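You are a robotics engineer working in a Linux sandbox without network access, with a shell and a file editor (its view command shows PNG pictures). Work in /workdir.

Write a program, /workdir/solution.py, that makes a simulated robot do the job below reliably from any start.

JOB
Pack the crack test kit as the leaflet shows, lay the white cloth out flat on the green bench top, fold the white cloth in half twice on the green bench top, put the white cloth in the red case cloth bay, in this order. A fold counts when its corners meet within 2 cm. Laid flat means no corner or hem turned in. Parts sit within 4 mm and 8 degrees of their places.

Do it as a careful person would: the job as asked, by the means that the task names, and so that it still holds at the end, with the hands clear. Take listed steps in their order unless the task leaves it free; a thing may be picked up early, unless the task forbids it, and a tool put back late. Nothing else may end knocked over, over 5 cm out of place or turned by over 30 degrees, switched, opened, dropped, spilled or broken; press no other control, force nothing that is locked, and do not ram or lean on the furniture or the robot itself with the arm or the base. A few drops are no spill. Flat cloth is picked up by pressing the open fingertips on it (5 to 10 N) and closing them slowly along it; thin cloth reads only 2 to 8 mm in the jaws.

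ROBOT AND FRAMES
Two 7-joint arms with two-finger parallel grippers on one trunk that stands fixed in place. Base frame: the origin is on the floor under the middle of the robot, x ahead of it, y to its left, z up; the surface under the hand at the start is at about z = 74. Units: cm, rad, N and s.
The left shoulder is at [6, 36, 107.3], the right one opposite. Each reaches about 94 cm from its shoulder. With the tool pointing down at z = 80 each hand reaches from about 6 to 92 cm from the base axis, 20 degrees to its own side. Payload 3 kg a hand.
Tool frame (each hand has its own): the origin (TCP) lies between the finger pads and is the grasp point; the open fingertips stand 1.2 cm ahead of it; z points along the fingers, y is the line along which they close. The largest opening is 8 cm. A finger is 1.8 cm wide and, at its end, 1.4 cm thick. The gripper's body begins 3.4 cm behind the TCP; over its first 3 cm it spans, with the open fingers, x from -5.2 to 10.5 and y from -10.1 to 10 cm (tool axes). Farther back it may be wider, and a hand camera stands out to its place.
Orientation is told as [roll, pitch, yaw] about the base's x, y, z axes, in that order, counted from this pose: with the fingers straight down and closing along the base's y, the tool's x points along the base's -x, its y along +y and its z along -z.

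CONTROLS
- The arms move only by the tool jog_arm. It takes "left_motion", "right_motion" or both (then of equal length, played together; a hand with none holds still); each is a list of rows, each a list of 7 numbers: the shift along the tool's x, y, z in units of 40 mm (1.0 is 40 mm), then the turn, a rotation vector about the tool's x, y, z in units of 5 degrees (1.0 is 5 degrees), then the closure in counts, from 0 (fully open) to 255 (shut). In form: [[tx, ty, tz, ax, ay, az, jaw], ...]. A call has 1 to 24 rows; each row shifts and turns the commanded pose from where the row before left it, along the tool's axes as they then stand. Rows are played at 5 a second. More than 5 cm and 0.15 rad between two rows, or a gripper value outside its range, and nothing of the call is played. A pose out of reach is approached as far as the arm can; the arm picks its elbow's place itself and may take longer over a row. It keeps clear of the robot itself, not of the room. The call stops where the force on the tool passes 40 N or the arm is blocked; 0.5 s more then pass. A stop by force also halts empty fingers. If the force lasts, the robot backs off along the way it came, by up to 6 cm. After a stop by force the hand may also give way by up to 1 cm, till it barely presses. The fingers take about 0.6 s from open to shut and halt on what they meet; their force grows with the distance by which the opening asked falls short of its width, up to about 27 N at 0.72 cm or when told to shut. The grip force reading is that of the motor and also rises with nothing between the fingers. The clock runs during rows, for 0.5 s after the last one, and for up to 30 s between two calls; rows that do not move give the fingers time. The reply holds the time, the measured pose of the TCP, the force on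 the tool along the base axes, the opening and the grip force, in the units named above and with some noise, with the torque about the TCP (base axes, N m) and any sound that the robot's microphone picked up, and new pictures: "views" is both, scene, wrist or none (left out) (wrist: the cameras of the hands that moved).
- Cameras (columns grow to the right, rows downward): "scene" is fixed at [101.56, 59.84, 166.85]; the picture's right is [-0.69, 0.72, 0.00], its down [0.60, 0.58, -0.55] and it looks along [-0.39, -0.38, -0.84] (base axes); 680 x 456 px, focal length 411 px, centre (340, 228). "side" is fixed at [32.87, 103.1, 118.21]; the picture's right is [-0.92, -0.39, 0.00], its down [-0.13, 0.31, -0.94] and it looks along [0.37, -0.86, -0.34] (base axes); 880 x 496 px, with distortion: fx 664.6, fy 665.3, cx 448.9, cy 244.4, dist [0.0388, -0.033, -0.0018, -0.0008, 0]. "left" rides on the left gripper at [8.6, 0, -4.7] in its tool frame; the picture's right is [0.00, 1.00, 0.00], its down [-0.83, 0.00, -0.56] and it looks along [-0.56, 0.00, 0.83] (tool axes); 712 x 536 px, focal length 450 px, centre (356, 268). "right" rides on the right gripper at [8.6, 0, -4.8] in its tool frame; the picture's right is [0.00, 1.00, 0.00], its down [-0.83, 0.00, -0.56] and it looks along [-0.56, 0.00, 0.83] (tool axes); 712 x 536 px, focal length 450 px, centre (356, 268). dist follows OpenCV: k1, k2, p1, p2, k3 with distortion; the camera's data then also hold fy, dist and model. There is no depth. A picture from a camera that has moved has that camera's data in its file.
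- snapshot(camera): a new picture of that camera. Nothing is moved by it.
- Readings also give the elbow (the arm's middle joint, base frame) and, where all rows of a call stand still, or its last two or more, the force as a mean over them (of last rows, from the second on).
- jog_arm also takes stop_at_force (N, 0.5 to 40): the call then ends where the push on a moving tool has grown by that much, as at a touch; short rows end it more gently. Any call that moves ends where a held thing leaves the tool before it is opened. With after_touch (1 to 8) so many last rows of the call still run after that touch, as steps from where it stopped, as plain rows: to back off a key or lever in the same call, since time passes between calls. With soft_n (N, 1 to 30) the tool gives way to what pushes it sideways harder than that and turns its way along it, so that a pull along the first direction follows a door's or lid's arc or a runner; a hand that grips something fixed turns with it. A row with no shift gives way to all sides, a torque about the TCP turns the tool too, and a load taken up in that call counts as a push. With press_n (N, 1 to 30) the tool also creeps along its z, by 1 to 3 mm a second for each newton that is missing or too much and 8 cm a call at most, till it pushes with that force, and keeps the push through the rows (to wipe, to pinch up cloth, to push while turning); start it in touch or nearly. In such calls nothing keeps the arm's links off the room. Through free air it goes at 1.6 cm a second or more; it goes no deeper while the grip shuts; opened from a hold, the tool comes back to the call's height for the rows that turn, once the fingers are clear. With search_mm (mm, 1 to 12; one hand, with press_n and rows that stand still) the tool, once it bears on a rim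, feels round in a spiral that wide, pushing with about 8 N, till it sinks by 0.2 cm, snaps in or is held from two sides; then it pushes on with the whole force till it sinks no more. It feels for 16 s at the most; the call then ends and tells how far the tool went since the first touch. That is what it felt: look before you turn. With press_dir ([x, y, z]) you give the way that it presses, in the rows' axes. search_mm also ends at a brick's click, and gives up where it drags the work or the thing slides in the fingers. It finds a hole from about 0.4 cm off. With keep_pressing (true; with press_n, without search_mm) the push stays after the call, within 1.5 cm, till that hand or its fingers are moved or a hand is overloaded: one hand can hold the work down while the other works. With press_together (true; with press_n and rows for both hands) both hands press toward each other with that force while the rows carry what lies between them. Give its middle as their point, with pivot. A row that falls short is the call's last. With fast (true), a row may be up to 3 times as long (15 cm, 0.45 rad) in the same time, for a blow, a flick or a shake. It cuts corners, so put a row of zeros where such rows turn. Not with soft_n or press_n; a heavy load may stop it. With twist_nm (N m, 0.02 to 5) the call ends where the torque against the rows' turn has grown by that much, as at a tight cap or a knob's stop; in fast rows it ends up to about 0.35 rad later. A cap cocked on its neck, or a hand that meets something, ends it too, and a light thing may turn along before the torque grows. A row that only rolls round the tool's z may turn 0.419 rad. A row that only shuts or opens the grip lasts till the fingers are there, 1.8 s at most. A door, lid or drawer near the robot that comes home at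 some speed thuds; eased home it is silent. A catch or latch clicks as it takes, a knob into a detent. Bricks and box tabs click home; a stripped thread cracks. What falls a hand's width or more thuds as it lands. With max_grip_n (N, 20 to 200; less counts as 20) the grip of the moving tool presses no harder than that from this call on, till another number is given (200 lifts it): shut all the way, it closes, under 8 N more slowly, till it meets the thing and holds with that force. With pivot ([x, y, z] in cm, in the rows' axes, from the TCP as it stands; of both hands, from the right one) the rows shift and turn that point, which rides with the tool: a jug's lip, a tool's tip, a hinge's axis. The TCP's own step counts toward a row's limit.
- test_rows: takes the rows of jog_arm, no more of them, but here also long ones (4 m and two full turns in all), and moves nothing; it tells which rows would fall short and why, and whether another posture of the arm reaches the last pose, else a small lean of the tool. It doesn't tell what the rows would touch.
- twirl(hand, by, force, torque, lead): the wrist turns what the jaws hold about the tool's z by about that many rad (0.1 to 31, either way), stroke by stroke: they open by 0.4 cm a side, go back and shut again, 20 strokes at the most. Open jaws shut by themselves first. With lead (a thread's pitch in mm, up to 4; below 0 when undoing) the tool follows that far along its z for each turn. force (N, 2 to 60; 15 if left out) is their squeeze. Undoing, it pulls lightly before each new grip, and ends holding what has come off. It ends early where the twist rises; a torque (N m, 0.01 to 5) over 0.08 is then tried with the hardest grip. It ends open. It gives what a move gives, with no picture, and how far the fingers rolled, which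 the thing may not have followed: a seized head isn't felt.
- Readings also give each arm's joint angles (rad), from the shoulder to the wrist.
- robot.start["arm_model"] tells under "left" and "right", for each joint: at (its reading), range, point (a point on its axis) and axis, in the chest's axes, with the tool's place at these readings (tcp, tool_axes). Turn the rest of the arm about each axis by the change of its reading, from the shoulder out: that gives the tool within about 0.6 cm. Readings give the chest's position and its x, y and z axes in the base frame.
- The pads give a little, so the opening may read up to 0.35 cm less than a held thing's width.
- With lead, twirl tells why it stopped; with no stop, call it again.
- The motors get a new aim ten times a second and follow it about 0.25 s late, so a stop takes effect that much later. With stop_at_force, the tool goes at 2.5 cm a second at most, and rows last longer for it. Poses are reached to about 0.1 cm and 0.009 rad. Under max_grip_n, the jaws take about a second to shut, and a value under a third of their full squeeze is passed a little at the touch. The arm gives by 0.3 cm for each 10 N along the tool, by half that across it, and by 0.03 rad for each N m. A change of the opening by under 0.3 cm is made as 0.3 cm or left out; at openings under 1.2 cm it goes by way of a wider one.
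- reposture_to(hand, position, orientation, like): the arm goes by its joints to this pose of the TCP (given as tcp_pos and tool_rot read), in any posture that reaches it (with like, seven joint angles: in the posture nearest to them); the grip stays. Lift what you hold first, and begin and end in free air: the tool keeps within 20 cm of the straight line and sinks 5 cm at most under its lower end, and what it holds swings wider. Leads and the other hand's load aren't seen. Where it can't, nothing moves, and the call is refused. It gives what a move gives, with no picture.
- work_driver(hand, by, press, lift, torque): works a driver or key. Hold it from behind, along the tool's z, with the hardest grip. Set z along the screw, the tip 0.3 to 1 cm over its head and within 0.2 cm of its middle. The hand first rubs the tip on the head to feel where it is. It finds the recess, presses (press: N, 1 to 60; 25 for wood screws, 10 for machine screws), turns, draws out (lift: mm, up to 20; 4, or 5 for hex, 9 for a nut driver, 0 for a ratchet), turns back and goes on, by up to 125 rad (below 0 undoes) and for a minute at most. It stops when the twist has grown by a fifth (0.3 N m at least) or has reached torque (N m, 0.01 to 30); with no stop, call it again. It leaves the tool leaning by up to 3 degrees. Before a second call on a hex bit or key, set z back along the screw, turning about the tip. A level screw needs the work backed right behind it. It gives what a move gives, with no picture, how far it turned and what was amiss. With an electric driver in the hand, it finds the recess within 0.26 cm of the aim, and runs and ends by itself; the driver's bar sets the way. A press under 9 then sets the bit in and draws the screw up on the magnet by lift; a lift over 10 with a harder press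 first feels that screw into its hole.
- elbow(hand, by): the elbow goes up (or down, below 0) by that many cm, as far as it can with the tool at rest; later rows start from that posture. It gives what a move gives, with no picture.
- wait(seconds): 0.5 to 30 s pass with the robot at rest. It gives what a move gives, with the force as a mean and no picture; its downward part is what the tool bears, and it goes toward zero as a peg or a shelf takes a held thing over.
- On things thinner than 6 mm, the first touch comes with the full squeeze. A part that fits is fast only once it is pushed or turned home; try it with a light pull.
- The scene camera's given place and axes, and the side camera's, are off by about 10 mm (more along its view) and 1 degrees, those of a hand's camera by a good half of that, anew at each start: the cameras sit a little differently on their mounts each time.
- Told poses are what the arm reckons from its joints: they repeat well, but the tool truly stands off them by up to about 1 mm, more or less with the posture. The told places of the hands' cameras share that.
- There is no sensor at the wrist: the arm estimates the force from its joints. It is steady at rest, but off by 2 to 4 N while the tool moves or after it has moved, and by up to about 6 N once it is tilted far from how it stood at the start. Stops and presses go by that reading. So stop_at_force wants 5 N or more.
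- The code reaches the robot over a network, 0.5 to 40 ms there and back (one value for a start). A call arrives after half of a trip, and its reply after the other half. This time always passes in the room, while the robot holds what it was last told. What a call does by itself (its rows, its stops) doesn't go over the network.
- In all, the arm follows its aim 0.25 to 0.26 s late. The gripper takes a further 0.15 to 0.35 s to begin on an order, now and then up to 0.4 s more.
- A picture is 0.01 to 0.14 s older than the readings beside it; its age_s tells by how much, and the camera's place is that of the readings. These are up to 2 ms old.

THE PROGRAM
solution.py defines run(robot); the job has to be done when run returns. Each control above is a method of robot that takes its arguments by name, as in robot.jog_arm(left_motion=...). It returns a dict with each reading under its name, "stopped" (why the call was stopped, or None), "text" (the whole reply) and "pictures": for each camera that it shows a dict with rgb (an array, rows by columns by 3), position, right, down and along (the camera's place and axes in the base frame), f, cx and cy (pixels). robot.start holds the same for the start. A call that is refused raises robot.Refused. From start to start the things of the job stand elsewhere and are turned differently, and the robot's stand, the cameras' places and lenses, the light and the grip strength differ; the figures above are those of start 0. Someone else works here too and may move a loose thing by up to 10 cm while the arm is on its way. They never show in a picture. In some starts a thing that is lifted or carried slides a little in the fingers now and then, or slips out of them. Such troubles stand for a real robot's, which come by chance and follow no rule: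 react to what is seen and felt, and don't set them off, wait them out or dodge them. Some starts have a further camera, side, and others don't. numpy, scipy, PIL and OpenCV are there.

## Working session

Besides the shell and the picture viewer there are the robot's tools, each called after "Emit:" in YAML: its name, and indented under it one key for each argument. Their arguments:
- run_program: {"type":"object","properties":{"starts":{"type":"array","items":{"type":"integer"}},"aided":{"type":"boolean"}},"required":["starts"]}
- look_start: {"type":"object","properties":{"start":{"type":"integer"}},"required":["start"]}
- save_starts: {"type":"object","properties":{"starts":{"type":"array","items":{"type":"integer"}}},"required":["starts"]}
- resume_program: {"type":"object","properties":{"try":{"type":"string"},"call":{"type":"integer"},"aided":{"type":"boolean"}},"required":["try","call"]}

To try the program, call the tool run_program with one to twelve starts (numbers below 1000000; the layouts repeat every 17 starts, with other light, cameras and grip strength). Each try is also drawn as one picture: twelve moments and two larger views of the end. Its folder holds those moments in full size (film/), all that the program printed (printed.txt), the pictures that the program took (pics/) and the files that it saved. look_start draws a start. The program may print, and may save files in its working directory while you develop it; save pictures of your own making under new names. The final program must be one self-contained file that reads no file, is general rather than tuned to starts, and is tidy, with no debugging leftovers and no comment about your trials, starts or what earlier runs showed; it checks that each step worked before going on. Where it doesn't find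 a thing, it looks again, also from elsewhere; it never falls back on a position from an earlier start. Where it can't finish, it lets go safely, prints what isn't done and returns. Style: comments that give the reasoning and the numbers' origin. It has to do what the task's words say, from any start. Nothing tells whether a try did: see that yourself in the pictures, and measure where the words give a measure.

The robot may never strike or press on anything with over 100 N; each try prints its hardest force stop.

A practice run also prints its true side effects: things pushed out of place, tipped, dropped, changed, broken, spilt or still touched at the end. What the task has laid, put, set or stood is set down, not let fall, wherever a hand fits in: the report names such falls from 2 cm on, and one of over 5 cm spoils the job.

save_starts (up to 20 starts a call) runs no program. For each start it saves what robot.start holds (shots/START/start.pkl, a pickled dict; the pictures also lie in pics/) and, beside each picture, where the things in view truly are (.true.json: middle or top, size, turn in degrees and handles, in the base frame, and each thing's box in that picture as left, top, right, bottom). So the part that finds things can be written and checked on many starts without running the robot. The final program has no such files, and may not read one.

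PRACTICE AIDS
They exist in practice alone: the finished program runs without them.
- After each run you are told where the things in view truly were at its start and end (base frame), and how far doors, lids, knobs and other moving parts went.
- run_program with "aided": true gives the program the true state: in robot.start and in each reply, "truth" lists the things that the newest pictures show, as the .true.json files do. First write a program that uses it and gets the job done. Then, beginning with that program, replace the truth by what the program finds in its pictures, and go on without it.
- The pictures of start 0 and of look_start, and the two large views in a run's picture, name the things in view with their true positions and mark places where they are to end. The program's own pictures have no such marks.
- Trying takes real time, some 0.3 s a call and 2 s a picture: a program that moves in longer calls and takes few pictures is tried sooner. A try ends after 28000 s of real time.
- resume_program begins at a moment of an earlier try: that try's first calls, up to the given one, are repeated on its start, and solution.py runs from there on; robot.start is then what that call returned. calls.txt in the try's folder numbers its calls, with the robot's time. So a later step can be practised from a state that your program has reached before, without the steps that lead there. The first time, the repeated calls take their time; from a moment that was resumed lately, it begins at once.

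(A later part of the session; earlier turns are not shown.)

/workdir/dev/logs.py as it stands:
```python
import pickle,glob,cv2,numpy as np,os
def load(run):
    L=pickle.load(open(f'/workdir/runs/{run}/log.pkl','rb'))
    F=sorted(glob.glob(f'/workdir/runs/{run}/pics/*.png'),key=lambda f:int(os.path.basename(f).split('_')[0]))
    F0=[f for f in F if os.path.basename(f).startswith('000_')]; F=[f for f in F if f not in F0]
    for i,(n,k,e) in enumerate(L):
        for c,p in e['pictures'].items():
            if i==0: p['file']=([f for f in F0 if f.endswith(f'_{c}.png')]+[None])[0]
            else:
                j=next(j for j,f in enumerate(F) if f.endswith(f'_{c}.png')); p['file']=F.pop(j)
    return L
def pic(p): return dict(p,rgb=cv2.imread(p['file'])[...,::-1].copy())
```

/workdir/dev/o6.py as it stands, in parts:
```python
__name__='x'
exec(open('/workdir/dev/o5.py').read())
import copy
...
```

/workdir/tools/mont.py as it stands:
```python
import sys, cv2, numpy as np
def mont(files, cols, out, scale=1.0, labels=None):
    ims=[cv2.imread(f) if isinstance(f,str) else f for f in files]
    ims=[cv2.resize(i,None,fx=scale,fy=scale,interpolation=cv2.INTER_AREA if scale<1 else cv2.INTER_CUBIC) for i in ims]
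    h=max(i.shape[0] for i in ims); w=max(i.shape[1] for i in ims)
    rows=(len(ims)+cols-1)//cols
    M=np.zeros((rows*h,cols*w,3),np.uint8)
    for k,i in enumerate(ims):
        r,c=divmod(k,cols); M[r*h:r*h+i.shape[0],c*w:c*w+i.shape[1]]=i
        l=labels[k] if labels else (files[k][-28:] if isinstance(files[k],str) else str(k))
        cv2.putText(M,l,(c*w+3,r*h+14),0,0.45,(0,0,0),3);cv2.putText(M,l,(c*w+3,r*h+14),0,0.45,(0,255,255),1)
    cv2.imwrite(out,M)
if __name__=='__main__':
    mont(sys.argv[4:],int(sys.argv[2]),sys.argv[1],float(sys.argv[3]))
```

Emit:
resume_program:
  try: "052_start2"
  call: 175
  aided: true

```text
start 2: the program ran to its end; ended at 387 s after 50 calls; force stops 0; side effects: none; picture: runs/053_start2/film.png
truly, at the start (base frame, cm): blue cleaner can middle [62.7, -0.9, 81.5], turned 39.0 degrees; red dye can middle [53.6, 5.8, 81.5], turned -50.0 degrees; white developer can middle [44.2, 0.7, 81.5], turned -156.0 degrees; inspection torch middle [71.4, 9.2, 79.6], turned 99.0 degrees; stand magnifier middle [55.2, -7.4, 76.3], turned -77.0 degrees; brass block brush middle [42.8, -10.8, 76.0], turned -20.0 degrees; white cloth middle [60.1, -25.0, 74.6], its own corners [[48.9, -22.8, 74.2], [40.4, -38.3, 74.1], [73.2, -30.1, 74.1], [80.2, -10.2, 74.1]], 54% lying open; green bench top top [65.5, 0.0, 74.0], turned -90.0 degrees; red case cloth bay top [50.9, 33.8, 74.4], turned -90.0 degrees; red case middle [55.5, 30.0, 76.4], turned -90.0 degrees; test kit leaflet middle [86.1, 32.7, 87.3], turned -89.0 degrees
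truly, at the end (base frame, cm): blue cleaner can middle [67.4, 40.4, 81.9], turned 62.0 degrees; red dye can middle [67.4, 30.9, 81.9], turned -28.0 degrees; white developer can middle [67.4, 21.4, 81.9], turned -134.0 degrees; inspection torch middle [59.6, 18.5, 80.0], turned 122.0 degrees; stand magnifier middle [53.3, 18.7, 76.7], turned -54.0 degrees; brass block brush middle [44.7, 18.7, 76.4], turned -90.0 degrees; white cloth middle [50.3, 34.2, 74.9], its own corners [[57.3, 24.0, 74.6], [57.9, 24.2, 74.6], [59.1, 26.0, 75.3], [56.7, 23.3, 74.5]], 26% lying open; green bench top top [65.5, 0.0, 74.0], turned -90.0 degrees; red case cloth bay top [50.9, 33.9, 74.4], turned -90.0 degrees; red case middle [55.5, 30.0, 76.4], turned -90.0 degrees; test kit leaflet middle [86.1, 32.7, 87.3], turned -89.0 degrees
6 pat w 8.0 0.0 g 0 15 A[ 42.2 -19.1  74.2] B[ 42.2 -19.8  74.5] C[ 43.1 -19.9  75. ] D[ 41.6 -18.8  74.1] 0.26 77.2 
8 patted w 8.0 0.0 g 0 15 A[ 42.2 -19.1  74.2] B[ 42.2 -19.9  74.3] C[ 43.  -19.9  75.2] D[ 41.6 -18.8  74.1] 0.26 77.2 
19 turned w 8.0 7.94 g 0 0 A[ 56.7 -17.1  74.2] B[ 57.4 -17.2  74.3] C[ 57.5 -16.3  75.2] D[ 56.4 -17.7  74.1] 0.26 77.0 
[[ 37.9 -18.2]
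 [ 57.1 -17.5]
 [ 57.1   1.2]
 [ 38.4   0.8]] 1.5559802750652343
24 touch w 4.16 7.94 g 0 0 A[ 56.7 -17.1  74.2] B[ 57.4 -17.2  74.3] C[ 57.5 -16.4  75.2] D[ 56.4 -17.8  74.1] 0.26 77.0 
26 shut w 0.61 7.94 g 10 0 A[ 56.9 -16.1  74.2] B[ 57.6 -16.1  74.3] C[ 57.7 -14.7  75.2] D[ 56.5 -16.7  74.1] 0.24 77.6 
29 at -28 w 0.38 7.94 g 5 0 A[ 56.4 -13.8  74.2] B[ 57.1 -13.8  74.3] C[ 57.  -12.3  75.2] D[ 56.1 -14.4  74.1] 0.24 79.0 
32 at -20 w 0.38 7.94 g 5 0 A[55.5 -1.1 74.2] B[56.2 -1.1 74.3] C[56.1  0.3 75.4] D[55.2 -1.7 74.1] 0.19 85.2 
35 at -9 w 0.38 7.94 g 5 0 A[55.4  7.6 74.2] B[56.   7.5 74.3] C[56.1  8.5 75.3] D[55.   7.  74.1] 0.21 85.6 
38 at -2 w 0.38 7.94 g 5 0 A[56.3 12.1 77.6] B[56.9 12.  78.3] C[57.6 13.6 79.6] D[56.  12.3 76.1] 0.24 82.8 
41 at 5 w 0.38 7.94 g 5 0 A[57.  20.3 78.6] B[57.4 20.5 78.8] C[58.3 22.4 78.3] D[56.6 19.5 78.6] 0.22 80.0 
44 at 11.6 w 0.38 7.94 g 5 0 A[57.3 24.  74.6] B[57.9 24.2 74.6] C[59.1 26.  75.3] D[56.7 23.3 74.5] 0.25 78.7 
50 done w 7.96 7.94 g 0 0 A[57.3 24.  74.6] B[57.9 24.2 74.6] C[59.1 26.  75.3] D[56.7 23.3 74.5] 0.26 77.2
```

```bash
cd /workdir; ls runs/053_start2/pics/*.png | tail -22 | xargs -n1 basename | tr '\n' ' '
```

```text
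213_right.png 218_right.png 220_right.png 232_left.png 233_left.png 238_left.png 240_left.png 242_side.png 243_left.png 245_side.png 246_left.png 249_side.png 250_left.png 252_side.png 253_left.png 255_side.png 256_left.png 258_side.png 259_left.png 263_left.png 265_left.png 
```

```bash
cd /workdir
cd runs/053_start2/pics; python3 ../../../tools/mont.py ../../../view/a.png 4 0.55 220_right.png 238_left.png 240_left.png 243_left.png 246_left.png 250_left.png 253_left.png 256_left.png 259_left.png 252_side.png 255_side.png 263_left.png
```

```text
(no output)
```

View /workdir/view/a.png

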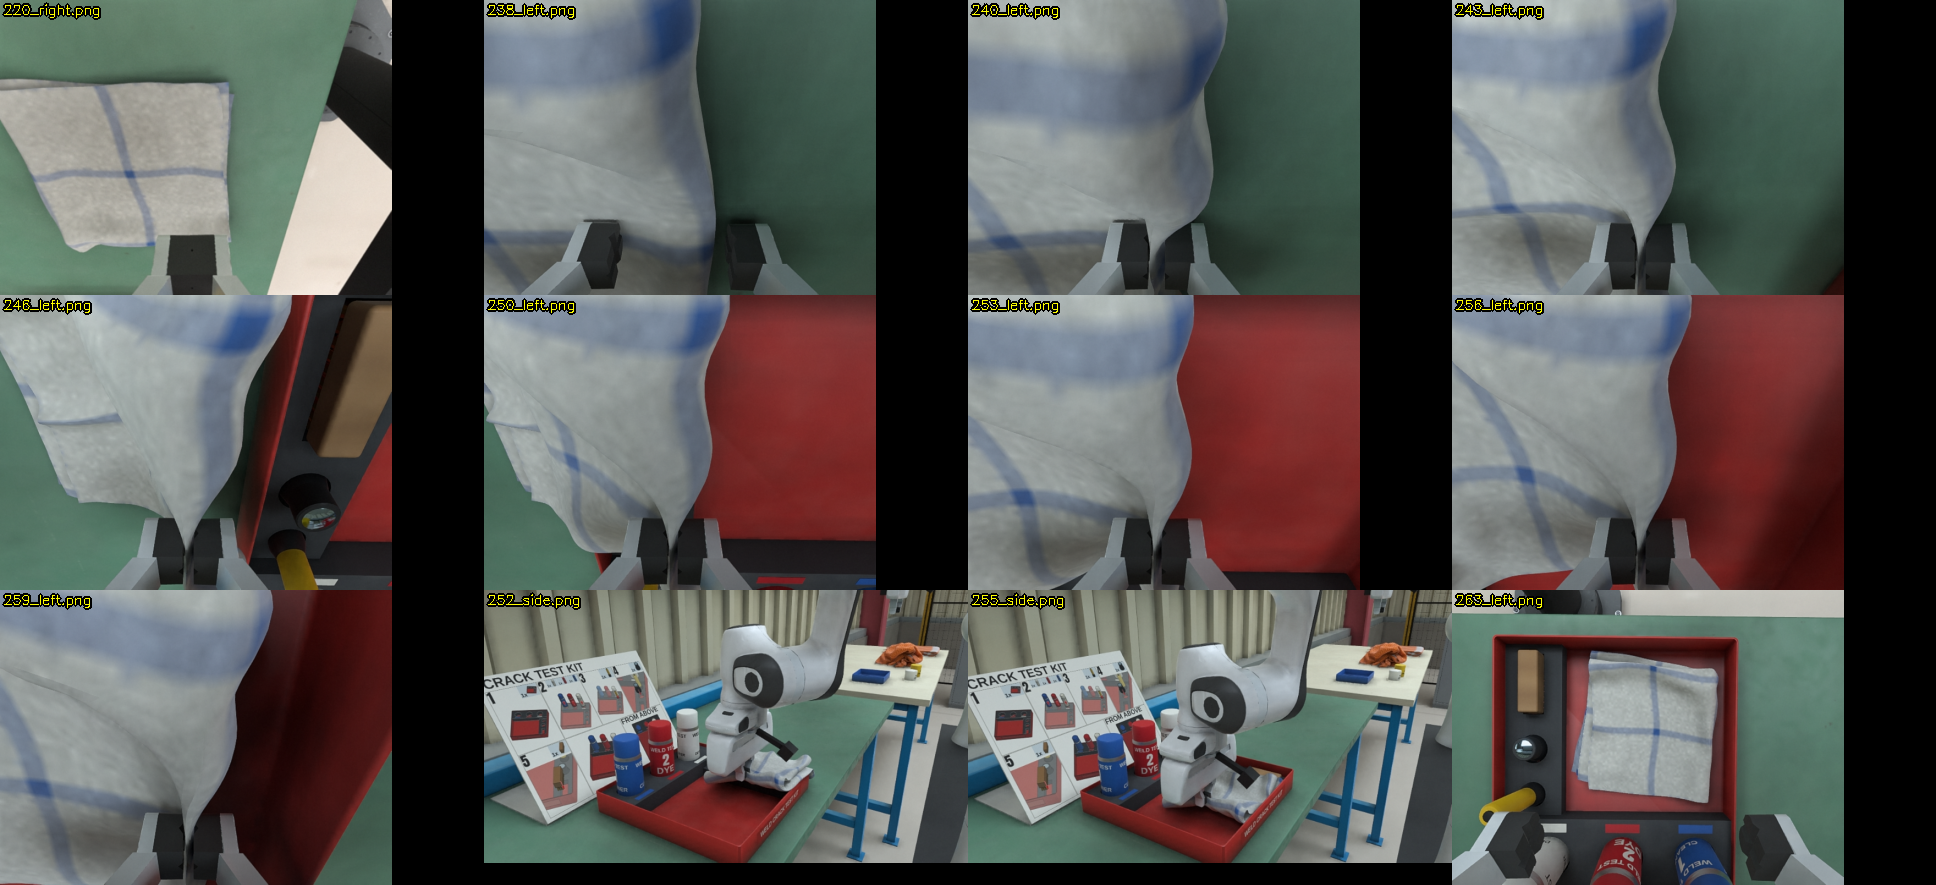

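```bash
cd /workdir && python3 - <<'E'
import pickle,glob,numpy as np
np.set_printoptions(precision=1,suppress=True,linewidth=200)
for r in sorted(glob.glob('runs/047_*'))+['runs/043_start2','runs/053_start2']:
    try: L=pickle.load(open(r+'/log.pkl','rb'))
    except Exception as e: print(r,e); continue
    T=[(i,np.array(t['own_corners']),t['lies_open'],t['centre']) for i,(n,k,e) in enumerate(L) for t in e.get('truth') or [] if t['name']=='white cloth']
    case=[t['centre'] for n,k,e in L for t in e.get('truth') or [] if t['name']=='red case']
    if not case: case=[[55.5,30]]
    cy=case[-1][1]
    if not T or T[-1][3][1]<cy-8: continue
    pre=[t for t in T if t[3][1]<cy-30 and t[2]<.3 and t[1][:,2].max()<76]
    if not pre: continue
    a,b=pre[-1][1],T[-1][1]; o=np.argsort(a[:,2])
    print(r[5:], 'ABCD z',a[:,2],'before',' '.join(str(v) for v in (a-a.mean(0))[:,:2]),'| change',' '.join(str(v) for v in ((b-b.mean(0))-(a-a.mean(0)))[:,:2]))
E
```

```text
047_start34 ABCD z [74.6 74.1 74.1 74.1] before [ 0.  -0.1] [-0.5  1.1] [ 0.3 -0.2] [ 0.2 -0.8] | change [0.9 1.2] [-0.5 -0.6] [-0.2 -0.6] [-0.2 -0.2]
047_start35 ABCD z [74.2 74.1 74.1 74.2] before [1.  0.5] [0.2 0.8] [-0.4 -0.5] [-0.8 -0.8] | change [0.5 0.3] [-0.2 -0.3] [-0.1 -0.2] [-0.   0.1]
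047_start37 ABCD z [74.1 74.1 74.1 74.1] before [2.2 0.4] [-0.4  1.3] [-2.6 -0.3] [ 0.6 -1.3] | change [1.  2.7] [-0.3 -1.3] [ 0.1 -1.1] [-0.8 -0.1]
047_start39 ABCD z [74.2 74.1 74.6 75.9] before [ 3.7 -8.2] [ 1.8 -3.9] [-3.2  5.2] [-2.4  7. ] | change [ 0.6 14. ] [0.4 3.4] [ 1.2 -8.7] [-2.2 -8.7]
047_start42 ABCD z [74.1 74.1 74.1 74.1] before [ 4. -7.] [ 1.7 -4.9] [-1.9  4.6] [-3.9  7.5] | change [ 2.1 11.4] [2.3 4.7] [-2.  -6.6] [-2.4 -9.4]
047_start45 ABCD z [74.1 74.1 74.1 74.1] before [-1.4 -2.4] [2.9 3.8] [0.1 0.4] [-1.6 -1.6] | change [3.4 2.2] [-1.  -1.9] [-1.2 -0.4] [-1.3  0.2]
047_start48 ABCD z [74.1 74.1 74.8 74.1] before [7.6 0.8] [1.9 7.7] [-5.6 -3.4] [-4.  -4.9] | change [-2.2  3.7] [ 2.7 -6.8] [-0.7  0.8] [0.1 2.1]
043_start2 ABCD z [74.6 74.1 74.7 74.1] before [0.5 1. ] [0.3 0.3] [0.6 0. ] [-1.5 -1.3] | change [ 0.4 -0.6] [ 0.1 -0.2] [-0.2  0.1] [-0.5  0.6]
053_start2 ABCD z [74.2 74.3 75.2 74.1] before [-0.2 -0.2] [ 0.5 -0.2] [0.4 1.3] [-0.5 -0.8] | change [-0.2 -0.2] [-0.3  0. ] [1.  0.3] [-0.5 -0.2]
```

```bash
cd /workdir
sed -n 1,110p dev/m3_vision.py; cat dev/t1.py
```

```text
# ---------------------------------------------------------------- pictures

# Colours as ranges of (red - green, blue - green, brightness), in logarithms and counted from the
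# bench top in the same picture, which takes out the light's and the camera's cast.
ANY = (-9.0, 9.0)
COLOURS = {"bench": ((-0.16, 0.12), (-0.14, 0.11), (-0.85, 0.5)),
           "red": ((0.75, 9.0), (-0.2, 9.0), ANY),
           "blue": ((-9.0, 0.4), (0.36, 9.0), ANY),
           "yellow": (ANY, (-9.0, -0.6), ANY),
           "wood": ((0.33, 0.8), (-0.55, -0.04), (-0.8, 0.7)),
           "white": ((0.13, 0.45), (0.0, 0.36), (-0.2, 9.0)),
           "dark": ((0.05, 0.5), (-0.05, 0.45), (-9.0, -0.2))}
# How the logarithms of red, green and blue change from any background to a thing of that colour.
HINTS = {"red": (1, -1, 0), "blue": (-1, 0, 1), "yellow": (0.5, 0.5, -1), "wood": (1, 0, -1), "white": (0.7, 0, 0.3),
         "dark": (-0.2, -0.6, -0.2), None: (0, 0, 0)}


class Camera:
    """What is learnt about a hand's camera: how it sits off its told place (shift and turn, in its
    own axes), and the colour in which it sees the bench."""

    def __init__(self):
        self.mount = np.zeros(6)
        self.bench = None


class View:
    """One picture, with the pose of the hand that took it."""

    def __init__(self, picture, camera, hand_pose):
        self.picture, self.camera, self.hand_pose = picture, camera, hand_pose
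        self.sharp = cv2.GaussianBlur(picture["rgb"].astype(np.float32), (0, 0), 0.7)
        red, green, blue = np.moveaxis(np.log(cv2.GaussianBlur(self.sharp, (0, 0), 0.9) + 4), -1, 0)
        tones = np.stack([red - green, blue - green, (red + green + blue) / 3], -1)
        greenish = (tones[..., 0] < -0.08) & (tones[..., 1] < 0.02) & (tones[..., 1] > -0.6)
        if greenish.mean() > 0.08 or camera.bench is None:
            camera.bench = np.median(tones[greenish] if greenish.any() else tones[0], axis=0)
        self.tones = tones - camera.bench
        self.maps = {"free": self._beside_fingers()}

    def _beside_fingers(self):
        free = np.zeros(self.sharp.shape[:2], np.uint8)
        free[3:-3, 3:-3] = 1
        pose = self.hand_pose
        for finger in finger_points(pose.gap).reshape(2, 2, -1, 3).swapaxes(0, 1):
            corners = self.project(pose.p + finger.reshape(-1, 3) @ pose.axes.T)
            hull = cv2.convexHull(np.clip(corners, -3000, 3000).astype(np.int32))
            cv2.fillConvexPoly(free, hull, 0)
            cv2.polylines(free, [hull], True, 0, 50)
        return free.astype(np.float32)

    def frame(self, mount=None):
        mount = self.camera.mount if mount is None else mount
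        axes = np.array([self.picture[name] for name in ("right", "down", "along")]).T
        return self.picture["position"] + axes @ mount[:3], axes @ Rotation.from_rotvec(mount[3:]).as_matrix()

    @property
    def eye(self):
        return self.frame()[0]

    def project(self, points, mount=None):
        eye, axes = self.frame(mount)
        local = (points - eye) @ axes
        centre = np.array([self.picture["cx"], self.picture["cy"]]) - 0.5
        return self.picture["f"] * local[..., :2] / np.maximum(local[..., 2:], 0.1) + centre

    def map(self, colour):
        """How far each pixel has that colour, from 0 to 1."""
        if colour not in self.maps:
            low, high = np.array(COLOURS[colour], np.float32).T
            inside = np.minimum(self.tones - low, high - self.tones) / np.float32([0.08, 0.08, 0.2])
            self.maps[colour] = np.clip(inside.min(-1) + 0.5, 0, 1) * self.maps["free"]
        return self.maps[colour]

    def read(self, pixels, colour):
        column, row = (np.clip(np.rint(pixels[..., i]), 0, self.sharp.shape[1 - i] - 1).astype(int) for i in (0, 1))
        return self.map(colour)[row, column]

    def snap(self, edges, reach, mount=None):
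        """For the points of a model's edges, the picture's edges within reach cm across them.
        Returns their pixels, the normals, which points are in view and which have found an edge."""
        pixels = self.project(edges.points, mount)
        normals = unit(self.project(edges.points + 0.01 * edges.tangents, mount) - pixels)[:, ::-1] * [-1, 1]
        normals *= np.where(dot(normals, self.project(edges.inside, mount) - pixels) < 0, -1, 1)[:, None]
        reach = np.clip(reach * self.picture["f"] / np.linalg.norm(edges.points - self.eye, axis=1), 1.5, 30.0)[:, None]
        offsets = np.arange(-reach.max() - 2.5, reach.max() + 2.51, 0.25)
        line = np.clip(pixels[:, None] + normals[:, None] * offsets[:, None], -9, 9999).astype(np.float32)
        profile = cv2.remap(self.sharp, line[..., 0], line[..., 1], cv2.INTER_CUBIC, borderMode=cv2.BORDER_REPLICATE)
        slope, offsets = np.linalg.norm(profile[:, 9:-5] - profile[:, 5:-9], axis=2), offsets[8:-8]
        before, here, after = slope[:, :-2], slope[:, 1:-1], slope[:, 2:]
        step = np.log((np.maximum(profile[:, 16:], 0) + 4) / (np.maximum(profile[:, :-16], 0) + 4))
        fitting = (dot(step, edges.hints[:, None]) > 0.08) | ~edges.hints.any(1)[:, None]
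        # A slope of 4 grey levels a pixel stands out of the grain; of two edges the nearer is preferred.
        merit = fitting * (here > 4) * (here >= np.maximum(before, after)) * np.sqrt(here) * np.maximum(1.3 - (offsets / reach) ** 2, 0)
        best = np.arange(len(pixels)), merit.argmax(1)
        shift = offsets[best[1]] + 0.125 * (before - after)[best] / np.minimum((before - 2 * here + after)[best], -1e-3)
        in_view = self.read(pixels, "free") > 0
        return pixels + normals * shift[:, None], normals, in_view, in_view & (merit[best] > 0)


@dataclass(frozen=True)
class Edges:
    """Points on a model's edges with the way the edge runs, a point on the thing's side of it,
    how the colour changes toward that side (see HINTS), and whether the edge shows at all."""
    points: np.ndarray
    tangents: np.ndarray
    inside: np.ndarray
    hints: np.ndarray

trace('calibrate', 'search_part', 'plan_transfer', 'find_in_fingers+', 'take', 'lower_into', 'transfer', 'is_there', 'find_again', 'Case.fitted', 'plan_lift', 'set_fingertips', 'pinch', 'is_flat', 'Sheet.misfit', 'Arms.would_reach', 'laying_line', 'slide+')
def cl(tag):
    t = LOG.T.get('white cloth') or {}; c = np.array(t.get('own_corners', np.zeros((4, 3))))
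    d = lambda i, j: np.linalg.norm(c[i, :2] - c[j, :2])
    m = {'flat': t.get('lies_open'), 'strip': '%.1f/%.1f' % (d(0, 3), d(1, 2))}.get(tag, '%.1f' % max(d(i, j) for i in range(4) for j in range(4)))
    LOG.note('CLOTH', tag, m, c.tolist(), t.get('lies_open'), t.get('top_z')); LOG.line += ' %s %s' % (tag, m)
@logged
def run(robot):
    LOG.cap = 620; LOG.line = ''
    w = Workplace(robot); w.survey(); LOG.note('mounts', w.cameras['left'].mount, w.cameras['right'].mount)
    pack(w); LOG.line += 'packed %d' % LOG.t
    for attempt in range(2):
        try:
            s = lay_flat(w); cl('flat')
            s = fold_to_strip(w, s); cl('strip'); s.misfit(.7, 18.5, 37)
            s = fold_to_square(w, s); cl('square'); s.misfit(0, 18.5, 18.5)
            s = put_in_bay(w, s); cl('bay'); s.misfit(1.57, 18.5, 18.5)
            break
        except Mishap as m:
            LOG.note('MISHAP', m); LOG.line += ' MISHAP'; drop_over_bench(w)
    for h in HANDS: w.park(h)
```

```bash
cd /workdir && cat dev/e_lay.py | cut -c1-220; grep -h -E "CLOTH flat|is_flat|misfit" runs/047_start{34,38,44,45}/notes.txt | cut -c1-170 | head -40
```

```text
def run(robot):
    robot = Logged(robot)
    try: go(Arms(robot))
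    finally: robot.save()

def go(A):
    c = np.array([55.5, 30]); xn = c[0] - 20.5
    A.move('left', A.aim['left'].at_height(105), Pose(np.array([42., 22, 105]), -.8))
    a, b, C, D = survey(A, c + [4, -55], 'start')[:, :2]
    t = math.atan2(*(D - b)[::-1]) - math.atan2(28.1, 39.8); R = turn_z(t)[:2, :2]
    g = Pose(at(D + R @ [-15, -2.5], 77), yaw_for(R @ [1, 0], H), gap=7)
    A.move('right', g.at_height(95), g); A.move('right', g.at_height(75.7), step=.7); g = A.aim['right']
    to = np.array([-6., 12, 0])
    A.move('right', g, g, g, g.moved(to), step=1, press_n=6); pr(A, 'drag')
    a, b, C, D = survey(A, c + [0, -45], 'dragged')[:, :2]
    l = Pose(at(D + R @ [-2, -2], 77), yaw_for(R @ [1, 1], -.8), gap=3)
    e = R @ [-.958, -.288]; r = Pose(at(C + 2.4 * e + 1.1 * np.array([e[1], -e[0]]), 77), yaw_for(e, H), gap=3)
    A.move('right', r.at_height(92)); nip(A, 'right', r)
    A.move('left', l.at_height(100)); nip(A, 'left', l)
    l, r = A.aim['left'], A.aim['right']
    both(A, [l.at_height(79)], [r.at_height(79)], step=2); cloth(A, 'left', 'up'); cloth(A, 'right', 'up')
    yl = c[1] - 28; ym = yl - 16.5
    L = lambda x, z, w: l.but(p=np.array([x, ym + w / 2, z]), yaw=-.785); Rr = lambda x, z, w: r.but(p=np.array([x, ym - w / 2, z]), yaw=H)
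    both(A, [L(58, 100, 24), L(48, 114, 29)], [Rr(58, 100, 24), Rr(48, 114, 29)], step=3); cloth(A, 'side', 'lifted')
    both(A, [L(xn - 4, 114, 29)], [Rr(xn - 4, 114, 29)], step=3)
    both(A, [L(xn - 4, 114, 37)], [Rr(xn - 4, 114, 37)], step=.4, stop_at_force=6); cloth(A, 'side', 'stretched')
    w = A.aim['left'].p[1] - A.aim['right'].p[1] - .8; print('w', w)
    way = [(xn - 4, 114), (xn - 4, 105), (xn + 11, 103), (xn + 37.5, 77)]
    both(A, [L(x, z, w) for x, z in way], [Rr(x, z, w) for x, z in way], step=2); cloth(A, 'side', 'laid')
    both(A, [A.aim['left'].but(gap=3)] * 3, [A.aim['right'].but(gap=3)] * 3)
    both(A, [A.aim['left'].at_height(100), Pose(np.array([42., 22, 105]), -.8)], [A.aim['right'].at_height(100), A.aim['right'].at_height(101)])
    survey(A, (xn + 20, ym), 'flat')
[139 239s] Sheet.misfit  -> (16.70 3.86 4.06)
[139 239s] is_flat  -> False
[148 259s] Sheet.misfit  -> (17.01 3.88 4.16)
[148 259s] is_flat  -> False
[163 304s] Sheet.misfit  -> (14.01 1.40 4.98)
[163 304s] is_flat  -> False
[178 346s] Sheet.misfit  -> (13.53 1.02 4.93)
[178 346s] is_flat  -> False
[198 395s] Sheet.misfit  -> (0.70 0.62 0.94)
[198 395s] is_flat  -> True
[198 395s] CLOTH flat 0.97 [[42.4, 8.4, 74.1], [45.4, -28.8, 74.1], [81.5, -25.8, 74.1], [79.4, 10.3, 74.1]] 0.97 75.30
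[219 459s] Sheet.misfit  -> (0.22 2.18 2.05)
[240 510s] Sheet.misfit  -> (-0.00 1.11 0.66)
[265 558s] Sheet.misfit  -> (0.01 2.04 1.64)
[145 250s] Sheet.misfit  -> (16.79 4.11 4.14)
[145 250s] is_flat  -> False
[154 271s] Sheet.misfit  -> (15.58 1.95 4.24)
[154 271s] is_flat  -> False
[169 306s] Sheet.misfit  -> (14.21 1.39 5.37)
[169 306s] is_flat  -> False
[190 361s] Sheet.misfit  -> (1.39 0.69 1.83)
[190 361s] is_flat  -> False
[207 393s] Sheet.misfit  -> (1.14 0.31 1.49)
[207 393s] is_flat  -> False
[216 413s] Sheet.misfit  -> (1.39 0.08 1.33)
[216 413s] is_flat  -> False
[225 431s] Sheet.misfit  -> (3.39 0.80 1.34)
[225 431s] is_flat  -> False
[234 449s] Sheet.misfit  -> (4.72 0.09 1.29)
[234 449s] is_flat  -> False
[249 480s] Sheet.misfit  -> (3.89 1.36 2.25)
[249 480s] is_flat  -> False
[264 510s] Sheet.misfit  -> (2.58 0.63 1.51)
[264 510s] is_flat  -> False
[279 540s] Sheet.misfit  -> (0.30 -0.05 0.90)
[279 540s] is_flat  -> True
[279 540s] CLOTH flat 0.99 [[37.1, -16.8, 74.1], [63.0, -43.7, 75.2], [90.2, -19.8, 74.1], [64.5, 7.8, 74.2]] 0.99 75.20
[301 611s] Sheet.misfit  -> (0.27 0.88 0.34)
    s = fold_to_square(w, s); cl('square'); s.misfit(0, 18.5, 18.5)
[159 277s] Sheet.misfit  -> (16.80 4.47 4.20)
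```

```bash
cd /workdir && cat dev/m6_pack.py
```

```text
# ---------------------------------------------------------------- packing

def grasps(w, hand, part, tilt, gap, yaws=None):
    """The usable hand poses on a part, with their cost. tilt is the fingers' tilt when the part stands."""
    kind = part.kind
    # The gripper's body begins 3.4 cm behind the TCP; the part's upper rim stays 0.3 cm short of it.
    depth = min(kind.depth - 0.5 * abs(math.sin(tilt)), (3.1 - max(kind.width / 2, min(kind.half_length, 2.4)) * abs(math.sin(tilt))) / math.cos(tilt))
    p = part.foot + part.axes[:, 2] * (kind.height - depth)
    if not part.upright:
        # A lying part is taken with the hand leaning over its top, so that a forward swing stands it up.
        yaws = math.atan2(part.axes[1, 2], part.axes[0, 2]) + 2 * math.pi * np.arange(-1, 2)
        tilt, p = max(tilt - math.pi / 2, -0.8), p + UP * max(1.75 - kind.width / 2, 0)
    elif kind.half_length:
        yaws = part.yaw + math.pi * np.arange(-2, 3)
    else:
        yaws = np.arange(-4.1, 4.1, 0.2)
    # In a pocket the fingertips stay above the foam.
    p[2] = max(p[2], part.foot[2] + part.sunk + 0.2 + FINGERTIP * math.cos(tilt) + 0.9 * abs(math.sin(tilt)))
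    poses = [Pose(p, yaw, tilt, gap=gap) for yaw in yaws]
    postures = Postures(hand, poses)
    clearance = postures.clearance([other.column for other in w.others(kind)] + w.leaflet)
    usable = (postures.spare > 0) & (Postures(hand, [q.moved(UP * 12) for q in poses]).spare > 0)
    usable &= (postures.clearance(w.case.columns) > 0.1) & (clearance > 0.3)
    bearing = math.atan2(*(p - SHOULDER[hand])[1::-1])
    return [(3 * max(0, 2 - room) ** 2 + 0.3 * abs(q.yaw - bearing), q) for q, room, ok in zip(poses, clearance, usable) if ok]


def plan_transfer(w, hand, part, goal):
    """The cheapest (cost, pose to take the part, pose to put it at the goal), or None.
    Tilt costs, since it lowers the wrist and the camera toward the other parts."""
    best = None
    # A squat part rights itself from a small lean, so it needs less than the whole quarter turn.
    stand_up = np.arange(0.55 if part.kind.height < 5 else 0.8, 1.3, 0.1)
    for tilt in sorted(np.arange(-3, 7) * 0.15, key=abs) if part.upright else stand_up:
        if best and 2 * abs(tilt) > best[0]:
            break
        takes, puts = grasps(w, hand, part, tilt, part.kind.width + 1.6), grasps(w, hand, goal, tilt, part.kind.width + 0.8)
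        options = [(a + b + 0.3 * abs(take.yaw - put.yaw) + 2 * abs(tilt) + 0.3 * (tilt < 0), take, put) for a, take in takes for b, put in puts]
        best = min(options + ([best] if best else []), key=lambda option: option[0], default=None)
    return best


def free_spot(w, kind):
    """The part standing on bare bench beside the case, well away from the others."""
    spots = np.array([at(w.case.xy(xy), BENCH_Z) for xy in lattice(np.arange(-12, 13, 2.0), np.arange(-42, -23, 2.0))])
    around = np.vstack([circle(radius, 0, np.arange(12) * math.pi / 6)[0] for radius in (2, 4.5)])
    bare = agreement(w.overview, lambda eye: [("bench", spots[:, None] + around)])[0]
    room = np.min([column.distance(spots) for column in w.obstacles(kind.name)], axis=0)
    merit = np.minimum(room, 12) + 30 * bare - 0.15 * np.linalg.norm(spots[:, :2] - w.case.xy((-2, -30)), axis=1)
    return Part(kind, spots[merit.argmax()], np.eye(3))


def carried_along(part, before, after):
    """The part after the frame (origin, axes) that holds it has moved."""
    turn = after[1] @ before[1].T
    return replace(part, foot=after[0] + turn @ (part.foot - before[0]), axes=turn @ part.axes, sunk=0.0)


def find_in_fingers(view, expected, gain, may_swing):
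    """The held part in the picture, and its support. It may have slid down, or, taken lying, swung
    between the pads; that is believed only where the support is better by the given gain."""
    hand, fit = view.hand_pose, lambda part: part.fitted([view], (0.15, 0.15, 0.3, 0.01, 0.01, 0.03), reaches=(0.4, 0.2, 0.1))
    unmoved, support = fit(expected)
    if support < 0.85:
        guesses = [replace(expected, foot=expected.foot - UP * slide) for slide in (0.8, 1.5, 2.2, 2.9)]
        guesses += [carried_along(expected, (hand.p, np.eye(3)), (hand.p, Rotation.from_rotvec(swing * hand.axes[:, 1]).as_matrix()))
                    for swing in (-0.45, -0.3, -0.15, 0.15, 0.3, 0.45) if may_swing]
        moved, its_support = max(map(fit, guesses), key=lambda found: found[1])
        if its_support > max(support + gain, FOUND):
            return moved, its_support
    return unmoved, support


def let_go(w, hand, gap):
    """Opens the fingers and draws them straight up."""
    w.arms.set_gap(hand, min(gap, 8.0))
    w.arms.move(hand, w.arms.aim[hand].moved(UP * 6), step=2)


def take(w, hand, part, grasp):
    """Takes the part, looking at it twice on the way down. Returns it as held and that view, or None."""
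    arms, kind = w.arms, part.kind
    hover = grasp.moved(UP * 6).but(gap=8.0)
    if w.go(hand, hover):
        return None
    seen, support = part.fitted([w.look(hand)], screens=w.others(kind), reaches=(1.0, 0.5, 0.25, 0.1))
    if support < FOUND or np.linalg.norm(seen.foot - part.foot) > 1.3:
        return None
    w.parts[kind.name] = seen
    if kind.half_length or not part.upright:
        grasp = grasp.but(p=carried_along(replace(part, foot=grasp.p), part.frame, seen.frame).foot, yaw=grasp.yaw + wrap(seen.yaw - part.yaw))
    else:
        grasp = grasp.moved(seen.foot - part.foot)
    if arms.move(hand, grasp.moved(UP * 4.5), grasp, step=1.5, stop_at_force=8):
        arms.move(hand, hover)
        return None
    again, support = seen.fitted([w.look(hand)], (0.3, 0.3, 0, 0, 0, 0), w.others(kind), (0.4, 0.2, 0.1))
    if support < 0.3 or np.linalg.norm(again.foot - seen.foot) > 0.6:
        arms.move(hand, hover)
        return None
    arms.set_gap(hand, 0.0)
    down = arms.measured(hand)
    if abs(arms.width(hand) - kind.width) < 0.5 and not arms.move(hand, grasp.but(gap=0.0).moved(UP * (3 + part.sunk)), step=1):
        view = w.look(hand)
        expected = carried_along(seen, (down.p, down.axes), (view.hand_pose.p, view.hand_pose.axes))
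        held, support = find_in_fingers(view, expected, 0.1, not part.upright)
        if support > 0.4 and (not part.upright or np.linalg.norm(held.foot - expected.foot) < 0.7):
            return held, view
    # It is not held as it should be: it goes back down before the fingers open.
    if arms.width(hand) > 1:
        arms.move(hand, grasp.but(gap=0.0), step=0.25, stop_at_force=6)
    let_go(w, hand, kind.width + 2.5)
    return None


def pose_for(held, hand_pose, foot, pose):
    """The pose, turned as given, that brings the held part's foot there."""
    return pose.but(p=foot - pose.axes @ hand_pose.axes.T @ (held.foot - hand_pose.p), gap=0.0)


# A pocket leaves a part 0.1 to 0.15 cm of play. Where it meets the rim, it is tried in rings around the aim.
TRIAL_OFFSETS = [np.zeros(3)] + [at(radius * heading(math.pi + 2 * math.pi * step / count), 0)
                                 for radius, count in ((0.22, 6), (0.45, 9)) for step in sorted(range(count), key=lambda i: min(i, count - i))]


def lower_into(w, hand, held, hand_pose, goal, put):
    """Lowers the held part from above the goal. Returns whether it went in."""
    arms = w.arms
    seated = pose_for(held, hand_pose, goal.foot, put).p[2]
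    # Down to the floor, or as far as the fingertips may go.
    lowest, over = max(seated - 0.3, put.p[2] - 0.1 if goal.sunk else 0.0), seated + goal.sunk + 0.5
    for offset in TRIAL_OFFSETS:
        arms.move(hand, pose_for(held, hand_pose, goal.foot + offset, put).at_height(over), step=1.2, stop_at_force=6)
        # The joints stick by about 0.1 cm, which is all the play there is, so the readings close the loop.
        for _ in range(3):
            now = arms.measured(hand)
            error = at(pose_for(held, hand_pose, goal.foot + offset, now).p - now.p, 0)
            if np.linalg.norm(error) < 0.06:
                break
            arms.move(hand, arms.aim[hand].moved(0.7 * error))
        arms.move(hand, arms.aim[hand].at_height(lowest), step=0.25, stop_at_force=6)
        # A part that has slid a little in the fingers reaches the floor early.
        reached = arms.measured(hand).p[2]
        if not goal.sunk or reached < max(seated + 1.4, lowest + 0.25):
            return True
        over = reached + 0.6
        arms.move(hand, arms.aim[hand].at_height(over))
        if arms.width(hand) < 1:
            break
    return False


def transfer(w, hand, part, goal, grasp, put):
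    """Takes the part and sets it at the goal. Returns whether it is seen there afterwards."""
    arms, kind = w.arms, part.kind
    taken = take(w, hand, part, grasp)
    if not taken:
        return False
    held, view = taken
    for _ in range(4):
        pose = view.hand_pose
        # The hand makes up for how the part leans or is turned in it.
        own = carried_along(held, (pose.p, pose.axes), (pose.p, put.axes))
        lean = math.atan2(own.axes[:2, 2] @ heading(put.yaw), own.axes[2, 2])
        put = put.but(tilt=put.tilt + lean * (abs(lean) > 0.03 and kind.height > 5),
                      yaw=put.yaw + wrap(goal.yaw - own.yaw, math.pi) * bool(kind.half_length))
        # 3 cm over the rim the pocket shows in front of the part, and a slide does no harm.
        over = pose_for(held, pose, goal.foot + UP * (goal.sunk + 3), put)
        corners = np.vstack([rectangle(max(kind.half_length, kind.radius), kind.radius, z, 3)[0] for z in (0, kind.height / 2)])
        load = (held.foot + corners @ held.axes.T - pose.p) @ pose.axes
        stopped = w.travel(hand, over, load, without=kind.name)
        if arms.width(hand) < 1:
            let_go(w, hand, 8.0)
            return False
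        if stopped:
            arms.move(hand, arms.aim[hand].moved(UP * 4))
        before, view = view, w.look(hand)
        held = carried_along(held, before.frame(), view.frame())
        seen, _ = find_in_fingers(view, held, 0.15, not part.upright)
        shifted = np.linalg.norm(seen.foot - held.foot) > 0.9
        if shifted:
            held = seen
        if stopped or shifted:
            continue
        if goal.sunk:
            case, support = w.case.fitted([view], w.others(kind) + [held])
            if support < 0.4:
                break
            if support > 0.7:
                goal = replace(goal, foot=at(case.xy(w.pockets[kind.name]), Case.FLOOR))
        if lower_into(w, hand, held, view.hand_pose, goal, put):
            let_go(w, hand, kind.width + 0.8)
            w.parts[kind.name] = goal
            return is_there(goal, [w.look(hand)], w.others(kind))
    # It does not go in, or the case is not where it was: the part is stood on the bench again.
    spot, put = free_spot(w, kind), put.but(gap=0.0)
    w.travel(hand, pose_for(held, view.hand_pose, spot.foot + UP * 3, put), load, without=kind.name)
    lower_into(w, hand, held, view.hand_pose, spot, put)
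    let_go(w, hand, kind.width + 1.6)
    w.parts[kind.name] = spot
    w.follow_case()
    return False


def find_again(w, kind):
    """After a mishap a part may be near where it was last, in its pocket, or anywhere else."""
    last, home, others = w.parts[kind.name], w.home(kind), w.others(kind)
    for part in [home] if last.sunk else [last, home]:
        views = [w.look_at("left", part.foot[:2], 36, yaw) for yaw in (-0.3, -1.5)]
        if not part.sunk:
            part = part.fitted(views, screens=others, reaches=(1.0, 0.5, 0.25, 0.1))[0]
        if is_there(part, views, others):
            w.parts[kind.name] = part
            return
    w.find_parts([part.kind for part in w.parts.values() if not part.sunk or part.kind == kind])


def pack_part(w, kind):
    for _ in range(9):
        part, goal, hand = w.parts[kind.name], w.home(kind), "left"
        if part.sunk:
            return
        plan = plan_transfer(w, hand, part, goal) if part.upright else None
        if not plan or plan[0] > 5:
            # From an awkward place, or lying, it is first stood where the left hand can take it well.
            spot = free_spot(w, kind)
            relays = [(plan_transfer(w, either, part, spot), either) for either in HANDS]
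            relays = [(relay[0], relay, either) for relay, either in relays if relay and (not plan or relay[0] < plan[0] - 2)]
            if relays and (not part.upright or np.linalg.norm(spot.foot - part.foot) > 4):
                (_, plan, hand), goal = min(relays, key=lambda relay: relay[0]), spot
        if not plan:
            raise Unfinished(f"no hand can get at the {kind.name}")
        if not transfer(w, hand, part, goal, *plan[1:]):
            find_again(w, kind)
    raise Unfinished(f"the {kind.name} is not in its pocket")


def is_gone(part, view):
    """Whether the picture shows bare bench where the part should be."""
    low, high, *_ = part.kind.sections[0]
    spots = part.foot + np.outer(np.linspace(low + 0.5, high - 0.5, 5), part.axes[:, 2])
    return view.read(view.project(spots), "bench").mean() > 0.5


def pack(w):
    for _ in range(3):
        for kind in KINDS:
            loose = [part for part in w.parts.values() if not part.sunk]
            if 0 < len(loose) < len(KINDS):
                # Someone may have moved a part meanwhile.
                view = w.look_at("left", np.mean([part.foot[:2] for part in loose], axis=0), 46, -1.3)
                if any(is_gone(part, view) for part in loose):
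                    w.find_parts([part.kind for part in loose])
            pack_part(w, kind)
        views = w.follow_case()
        for kind in KINDS:
            if not is_there(w.home(kind), views, w.others(kind)):
                find_again(w, kind)
        if all(part.sunk for part in w.parts.values()):
            return
    raise Unfinished("the parts do not stay in their pockets")
```

```bash
cd /workdir && cat > tools/shot.py <<'E'
"""shot.py out cols scale run:call ... -> montage of the pictures of these calls, prints cloth truth"""
import sys; sys.path.insert(0,'/workdir/dev')
from logs import *
out,cols,scale=sys.argv[1],int(sys.argv[2]),float(sys.argv[3]); ims=[]; cache={}
for a in sys.argv[4:]:
    r,cs=a.split(':')
    if r not in cache: cache[r]=load(os.path.basename(glob.glob('/workdir/runs/'+r.replace('_','_start'))[0]))
    L=cache[r]
    for c in cs.split(','):
        i=int(c)
        while i>0 and not L[i][2]['pictures']: i-=1
        for p in L[i][2]['pictures'].values():
            im=cv2.resize(cv2.imread(p['file']),(int(712*scale),int(536*scale)),interpolation=cv2.INTER_AREA); cv2.putText(im,'%s:%d'%(r,i),(3,14),0,.5,(0,255,255),1); ims.append(im)
        if os.environ.get('T'):
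            for t in L[i][2].get('truth') or []:
                if os.environ['T'] in t['name']: print(r,i,t.get('own_corners') or t['centre'],t.get('lies_open',t.get('tilt')),t.get('top_z',''))
ims+=[ims[0]*0]*(-len(ims)%cols)
cv2.imwrite(out,np.vstack([np.hstack(ims[i:i+cols]) for i in range(0,len(ims),cols)]))
E
for s in 35 37 39 42 44 45 48; do echo $s $(grep -h -B1 -E "is_flat" runs/047_start$s/notes.txt | grep misfit | awk '$5+0<6' | sed 's/Sheet.misfit  -> //' | awk '{gsub(/\(/,""); if ($3+0<6) printf "%s %s %s %s; ", $1,$3,$4,$5}'); done
T=cloth python3 tools/shot.py view/a.png 4 0.55 047_38:190,207,216,225 047_34:198 047_35:172
```

```text
35 [172 0.09 0.00 0.62);
37 [162 0.16 0.21 0.77);
39 [176 1.83 1.01 1.75); [193 0.96 0.69 1.04);
42 [163 0.05 0.19 0.52);
44 [242 1.15 0.34 2.91); [253 0.86 0.67 3.01); [270 0.39 0.62 2.65); [287 0.27 0.98 1.12);
45 [188 0.84 0.06 0.38);
48 [169 0.43 0.01 0.46);
047_38 190 [[38.2, 3.3, 74.1], [39.0, -34.1, 74.1], [72.9, -33.1, 74.1], [75.0, 3.4, 74.1]] 0.96 76.8Traceback (most recent call last):
  File "/workdir/tools/shot.py", line 16, in <module>
    if os.environ['T'] in t['name']: print(r,i,t.get('own_corners') or t['centre'],t.get('lies_open',t.get('tilt')),t.get('top_z',''))
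                                                                       ~^^^^^^^^^^
KeyError: 'centre'
```

View /workdir/view/a.png

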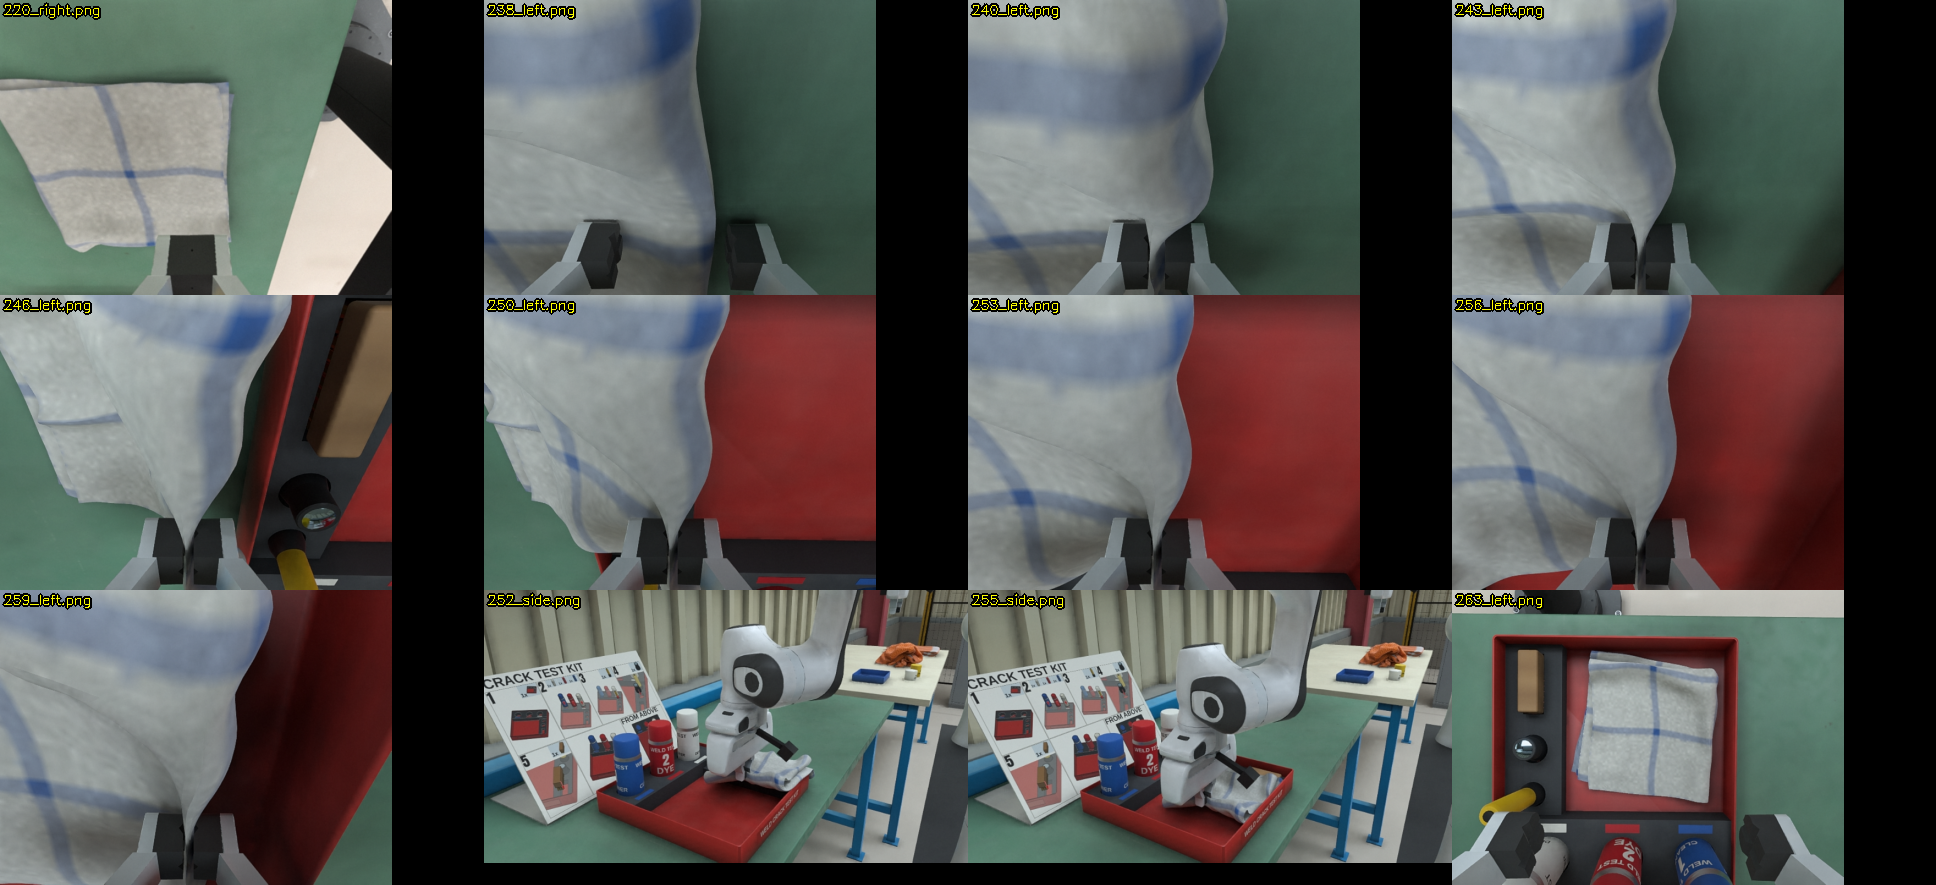

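```bash
cd /workdir && sed -i "s/if os.environ\['T'\] in t\['name'\]:/if t['name'].endswith(os.environ['T']):/" tools/shot.py; T=cloth python3 tools/shot.py view/a.png 4 0.5 047_38:190,207,216 047_34:198 047_39:176 047_44:242,253,270
```

```text
047_38 190 [[38.2, 3.3, 74.1], [39.0, -34.1, 74.1], [72.9, -33.1, 74.1], [75.0, 3.4, 74.1]] 0.96 76.8
047_38 207 [[36.1, 2.7, 74.1], [40.9, -33.4, 74.1], [75.5, -33.0, 74.1], [73.7, 4.5, 74.1]] 0.99 75.4
047_38 216 [[37.9, -15.9, 74.1], [60.0, -44.3, 74.1], [88.7, -26.4, 74.1], [68.8, 4.9, 74.1]] 0.96 75.4
047_34 198 [[42.4, 8.4, 74.1], [45.4, -28.8, 74.1], [81.5, -25.8, 74.1], [79.4, 10.3, 74.1]] 0.97 75.3
047_39 176 [[37.6, 7.0, 74.1], [39.0, -30.1, 74.1], [72.8, -28.3, 74.4], [74.2, 8.4, 74.2]] 0.97 77.0
047_44 242 [[32.7, 0.1, 74.1], [33.6, -37.1, 74.1], [69.2, -35.2, 74.4], [68.3, -1.8, 74.1]] 0.98 76.7
047_44 253 [[38.4, 0.1, 74.1], [39.3, -36.9, 74.1], [74.7, -35.0, 74.4], [73.0, -1.5, 74.1]] 0.97 76.7
047_44 270 [[36.7, 0.1, 74.1], [38.7, -37.1, 74.1], [75.2, -36.1, 75.0], [72.8, -1.6, 74.1]] 0.99 76.1
```

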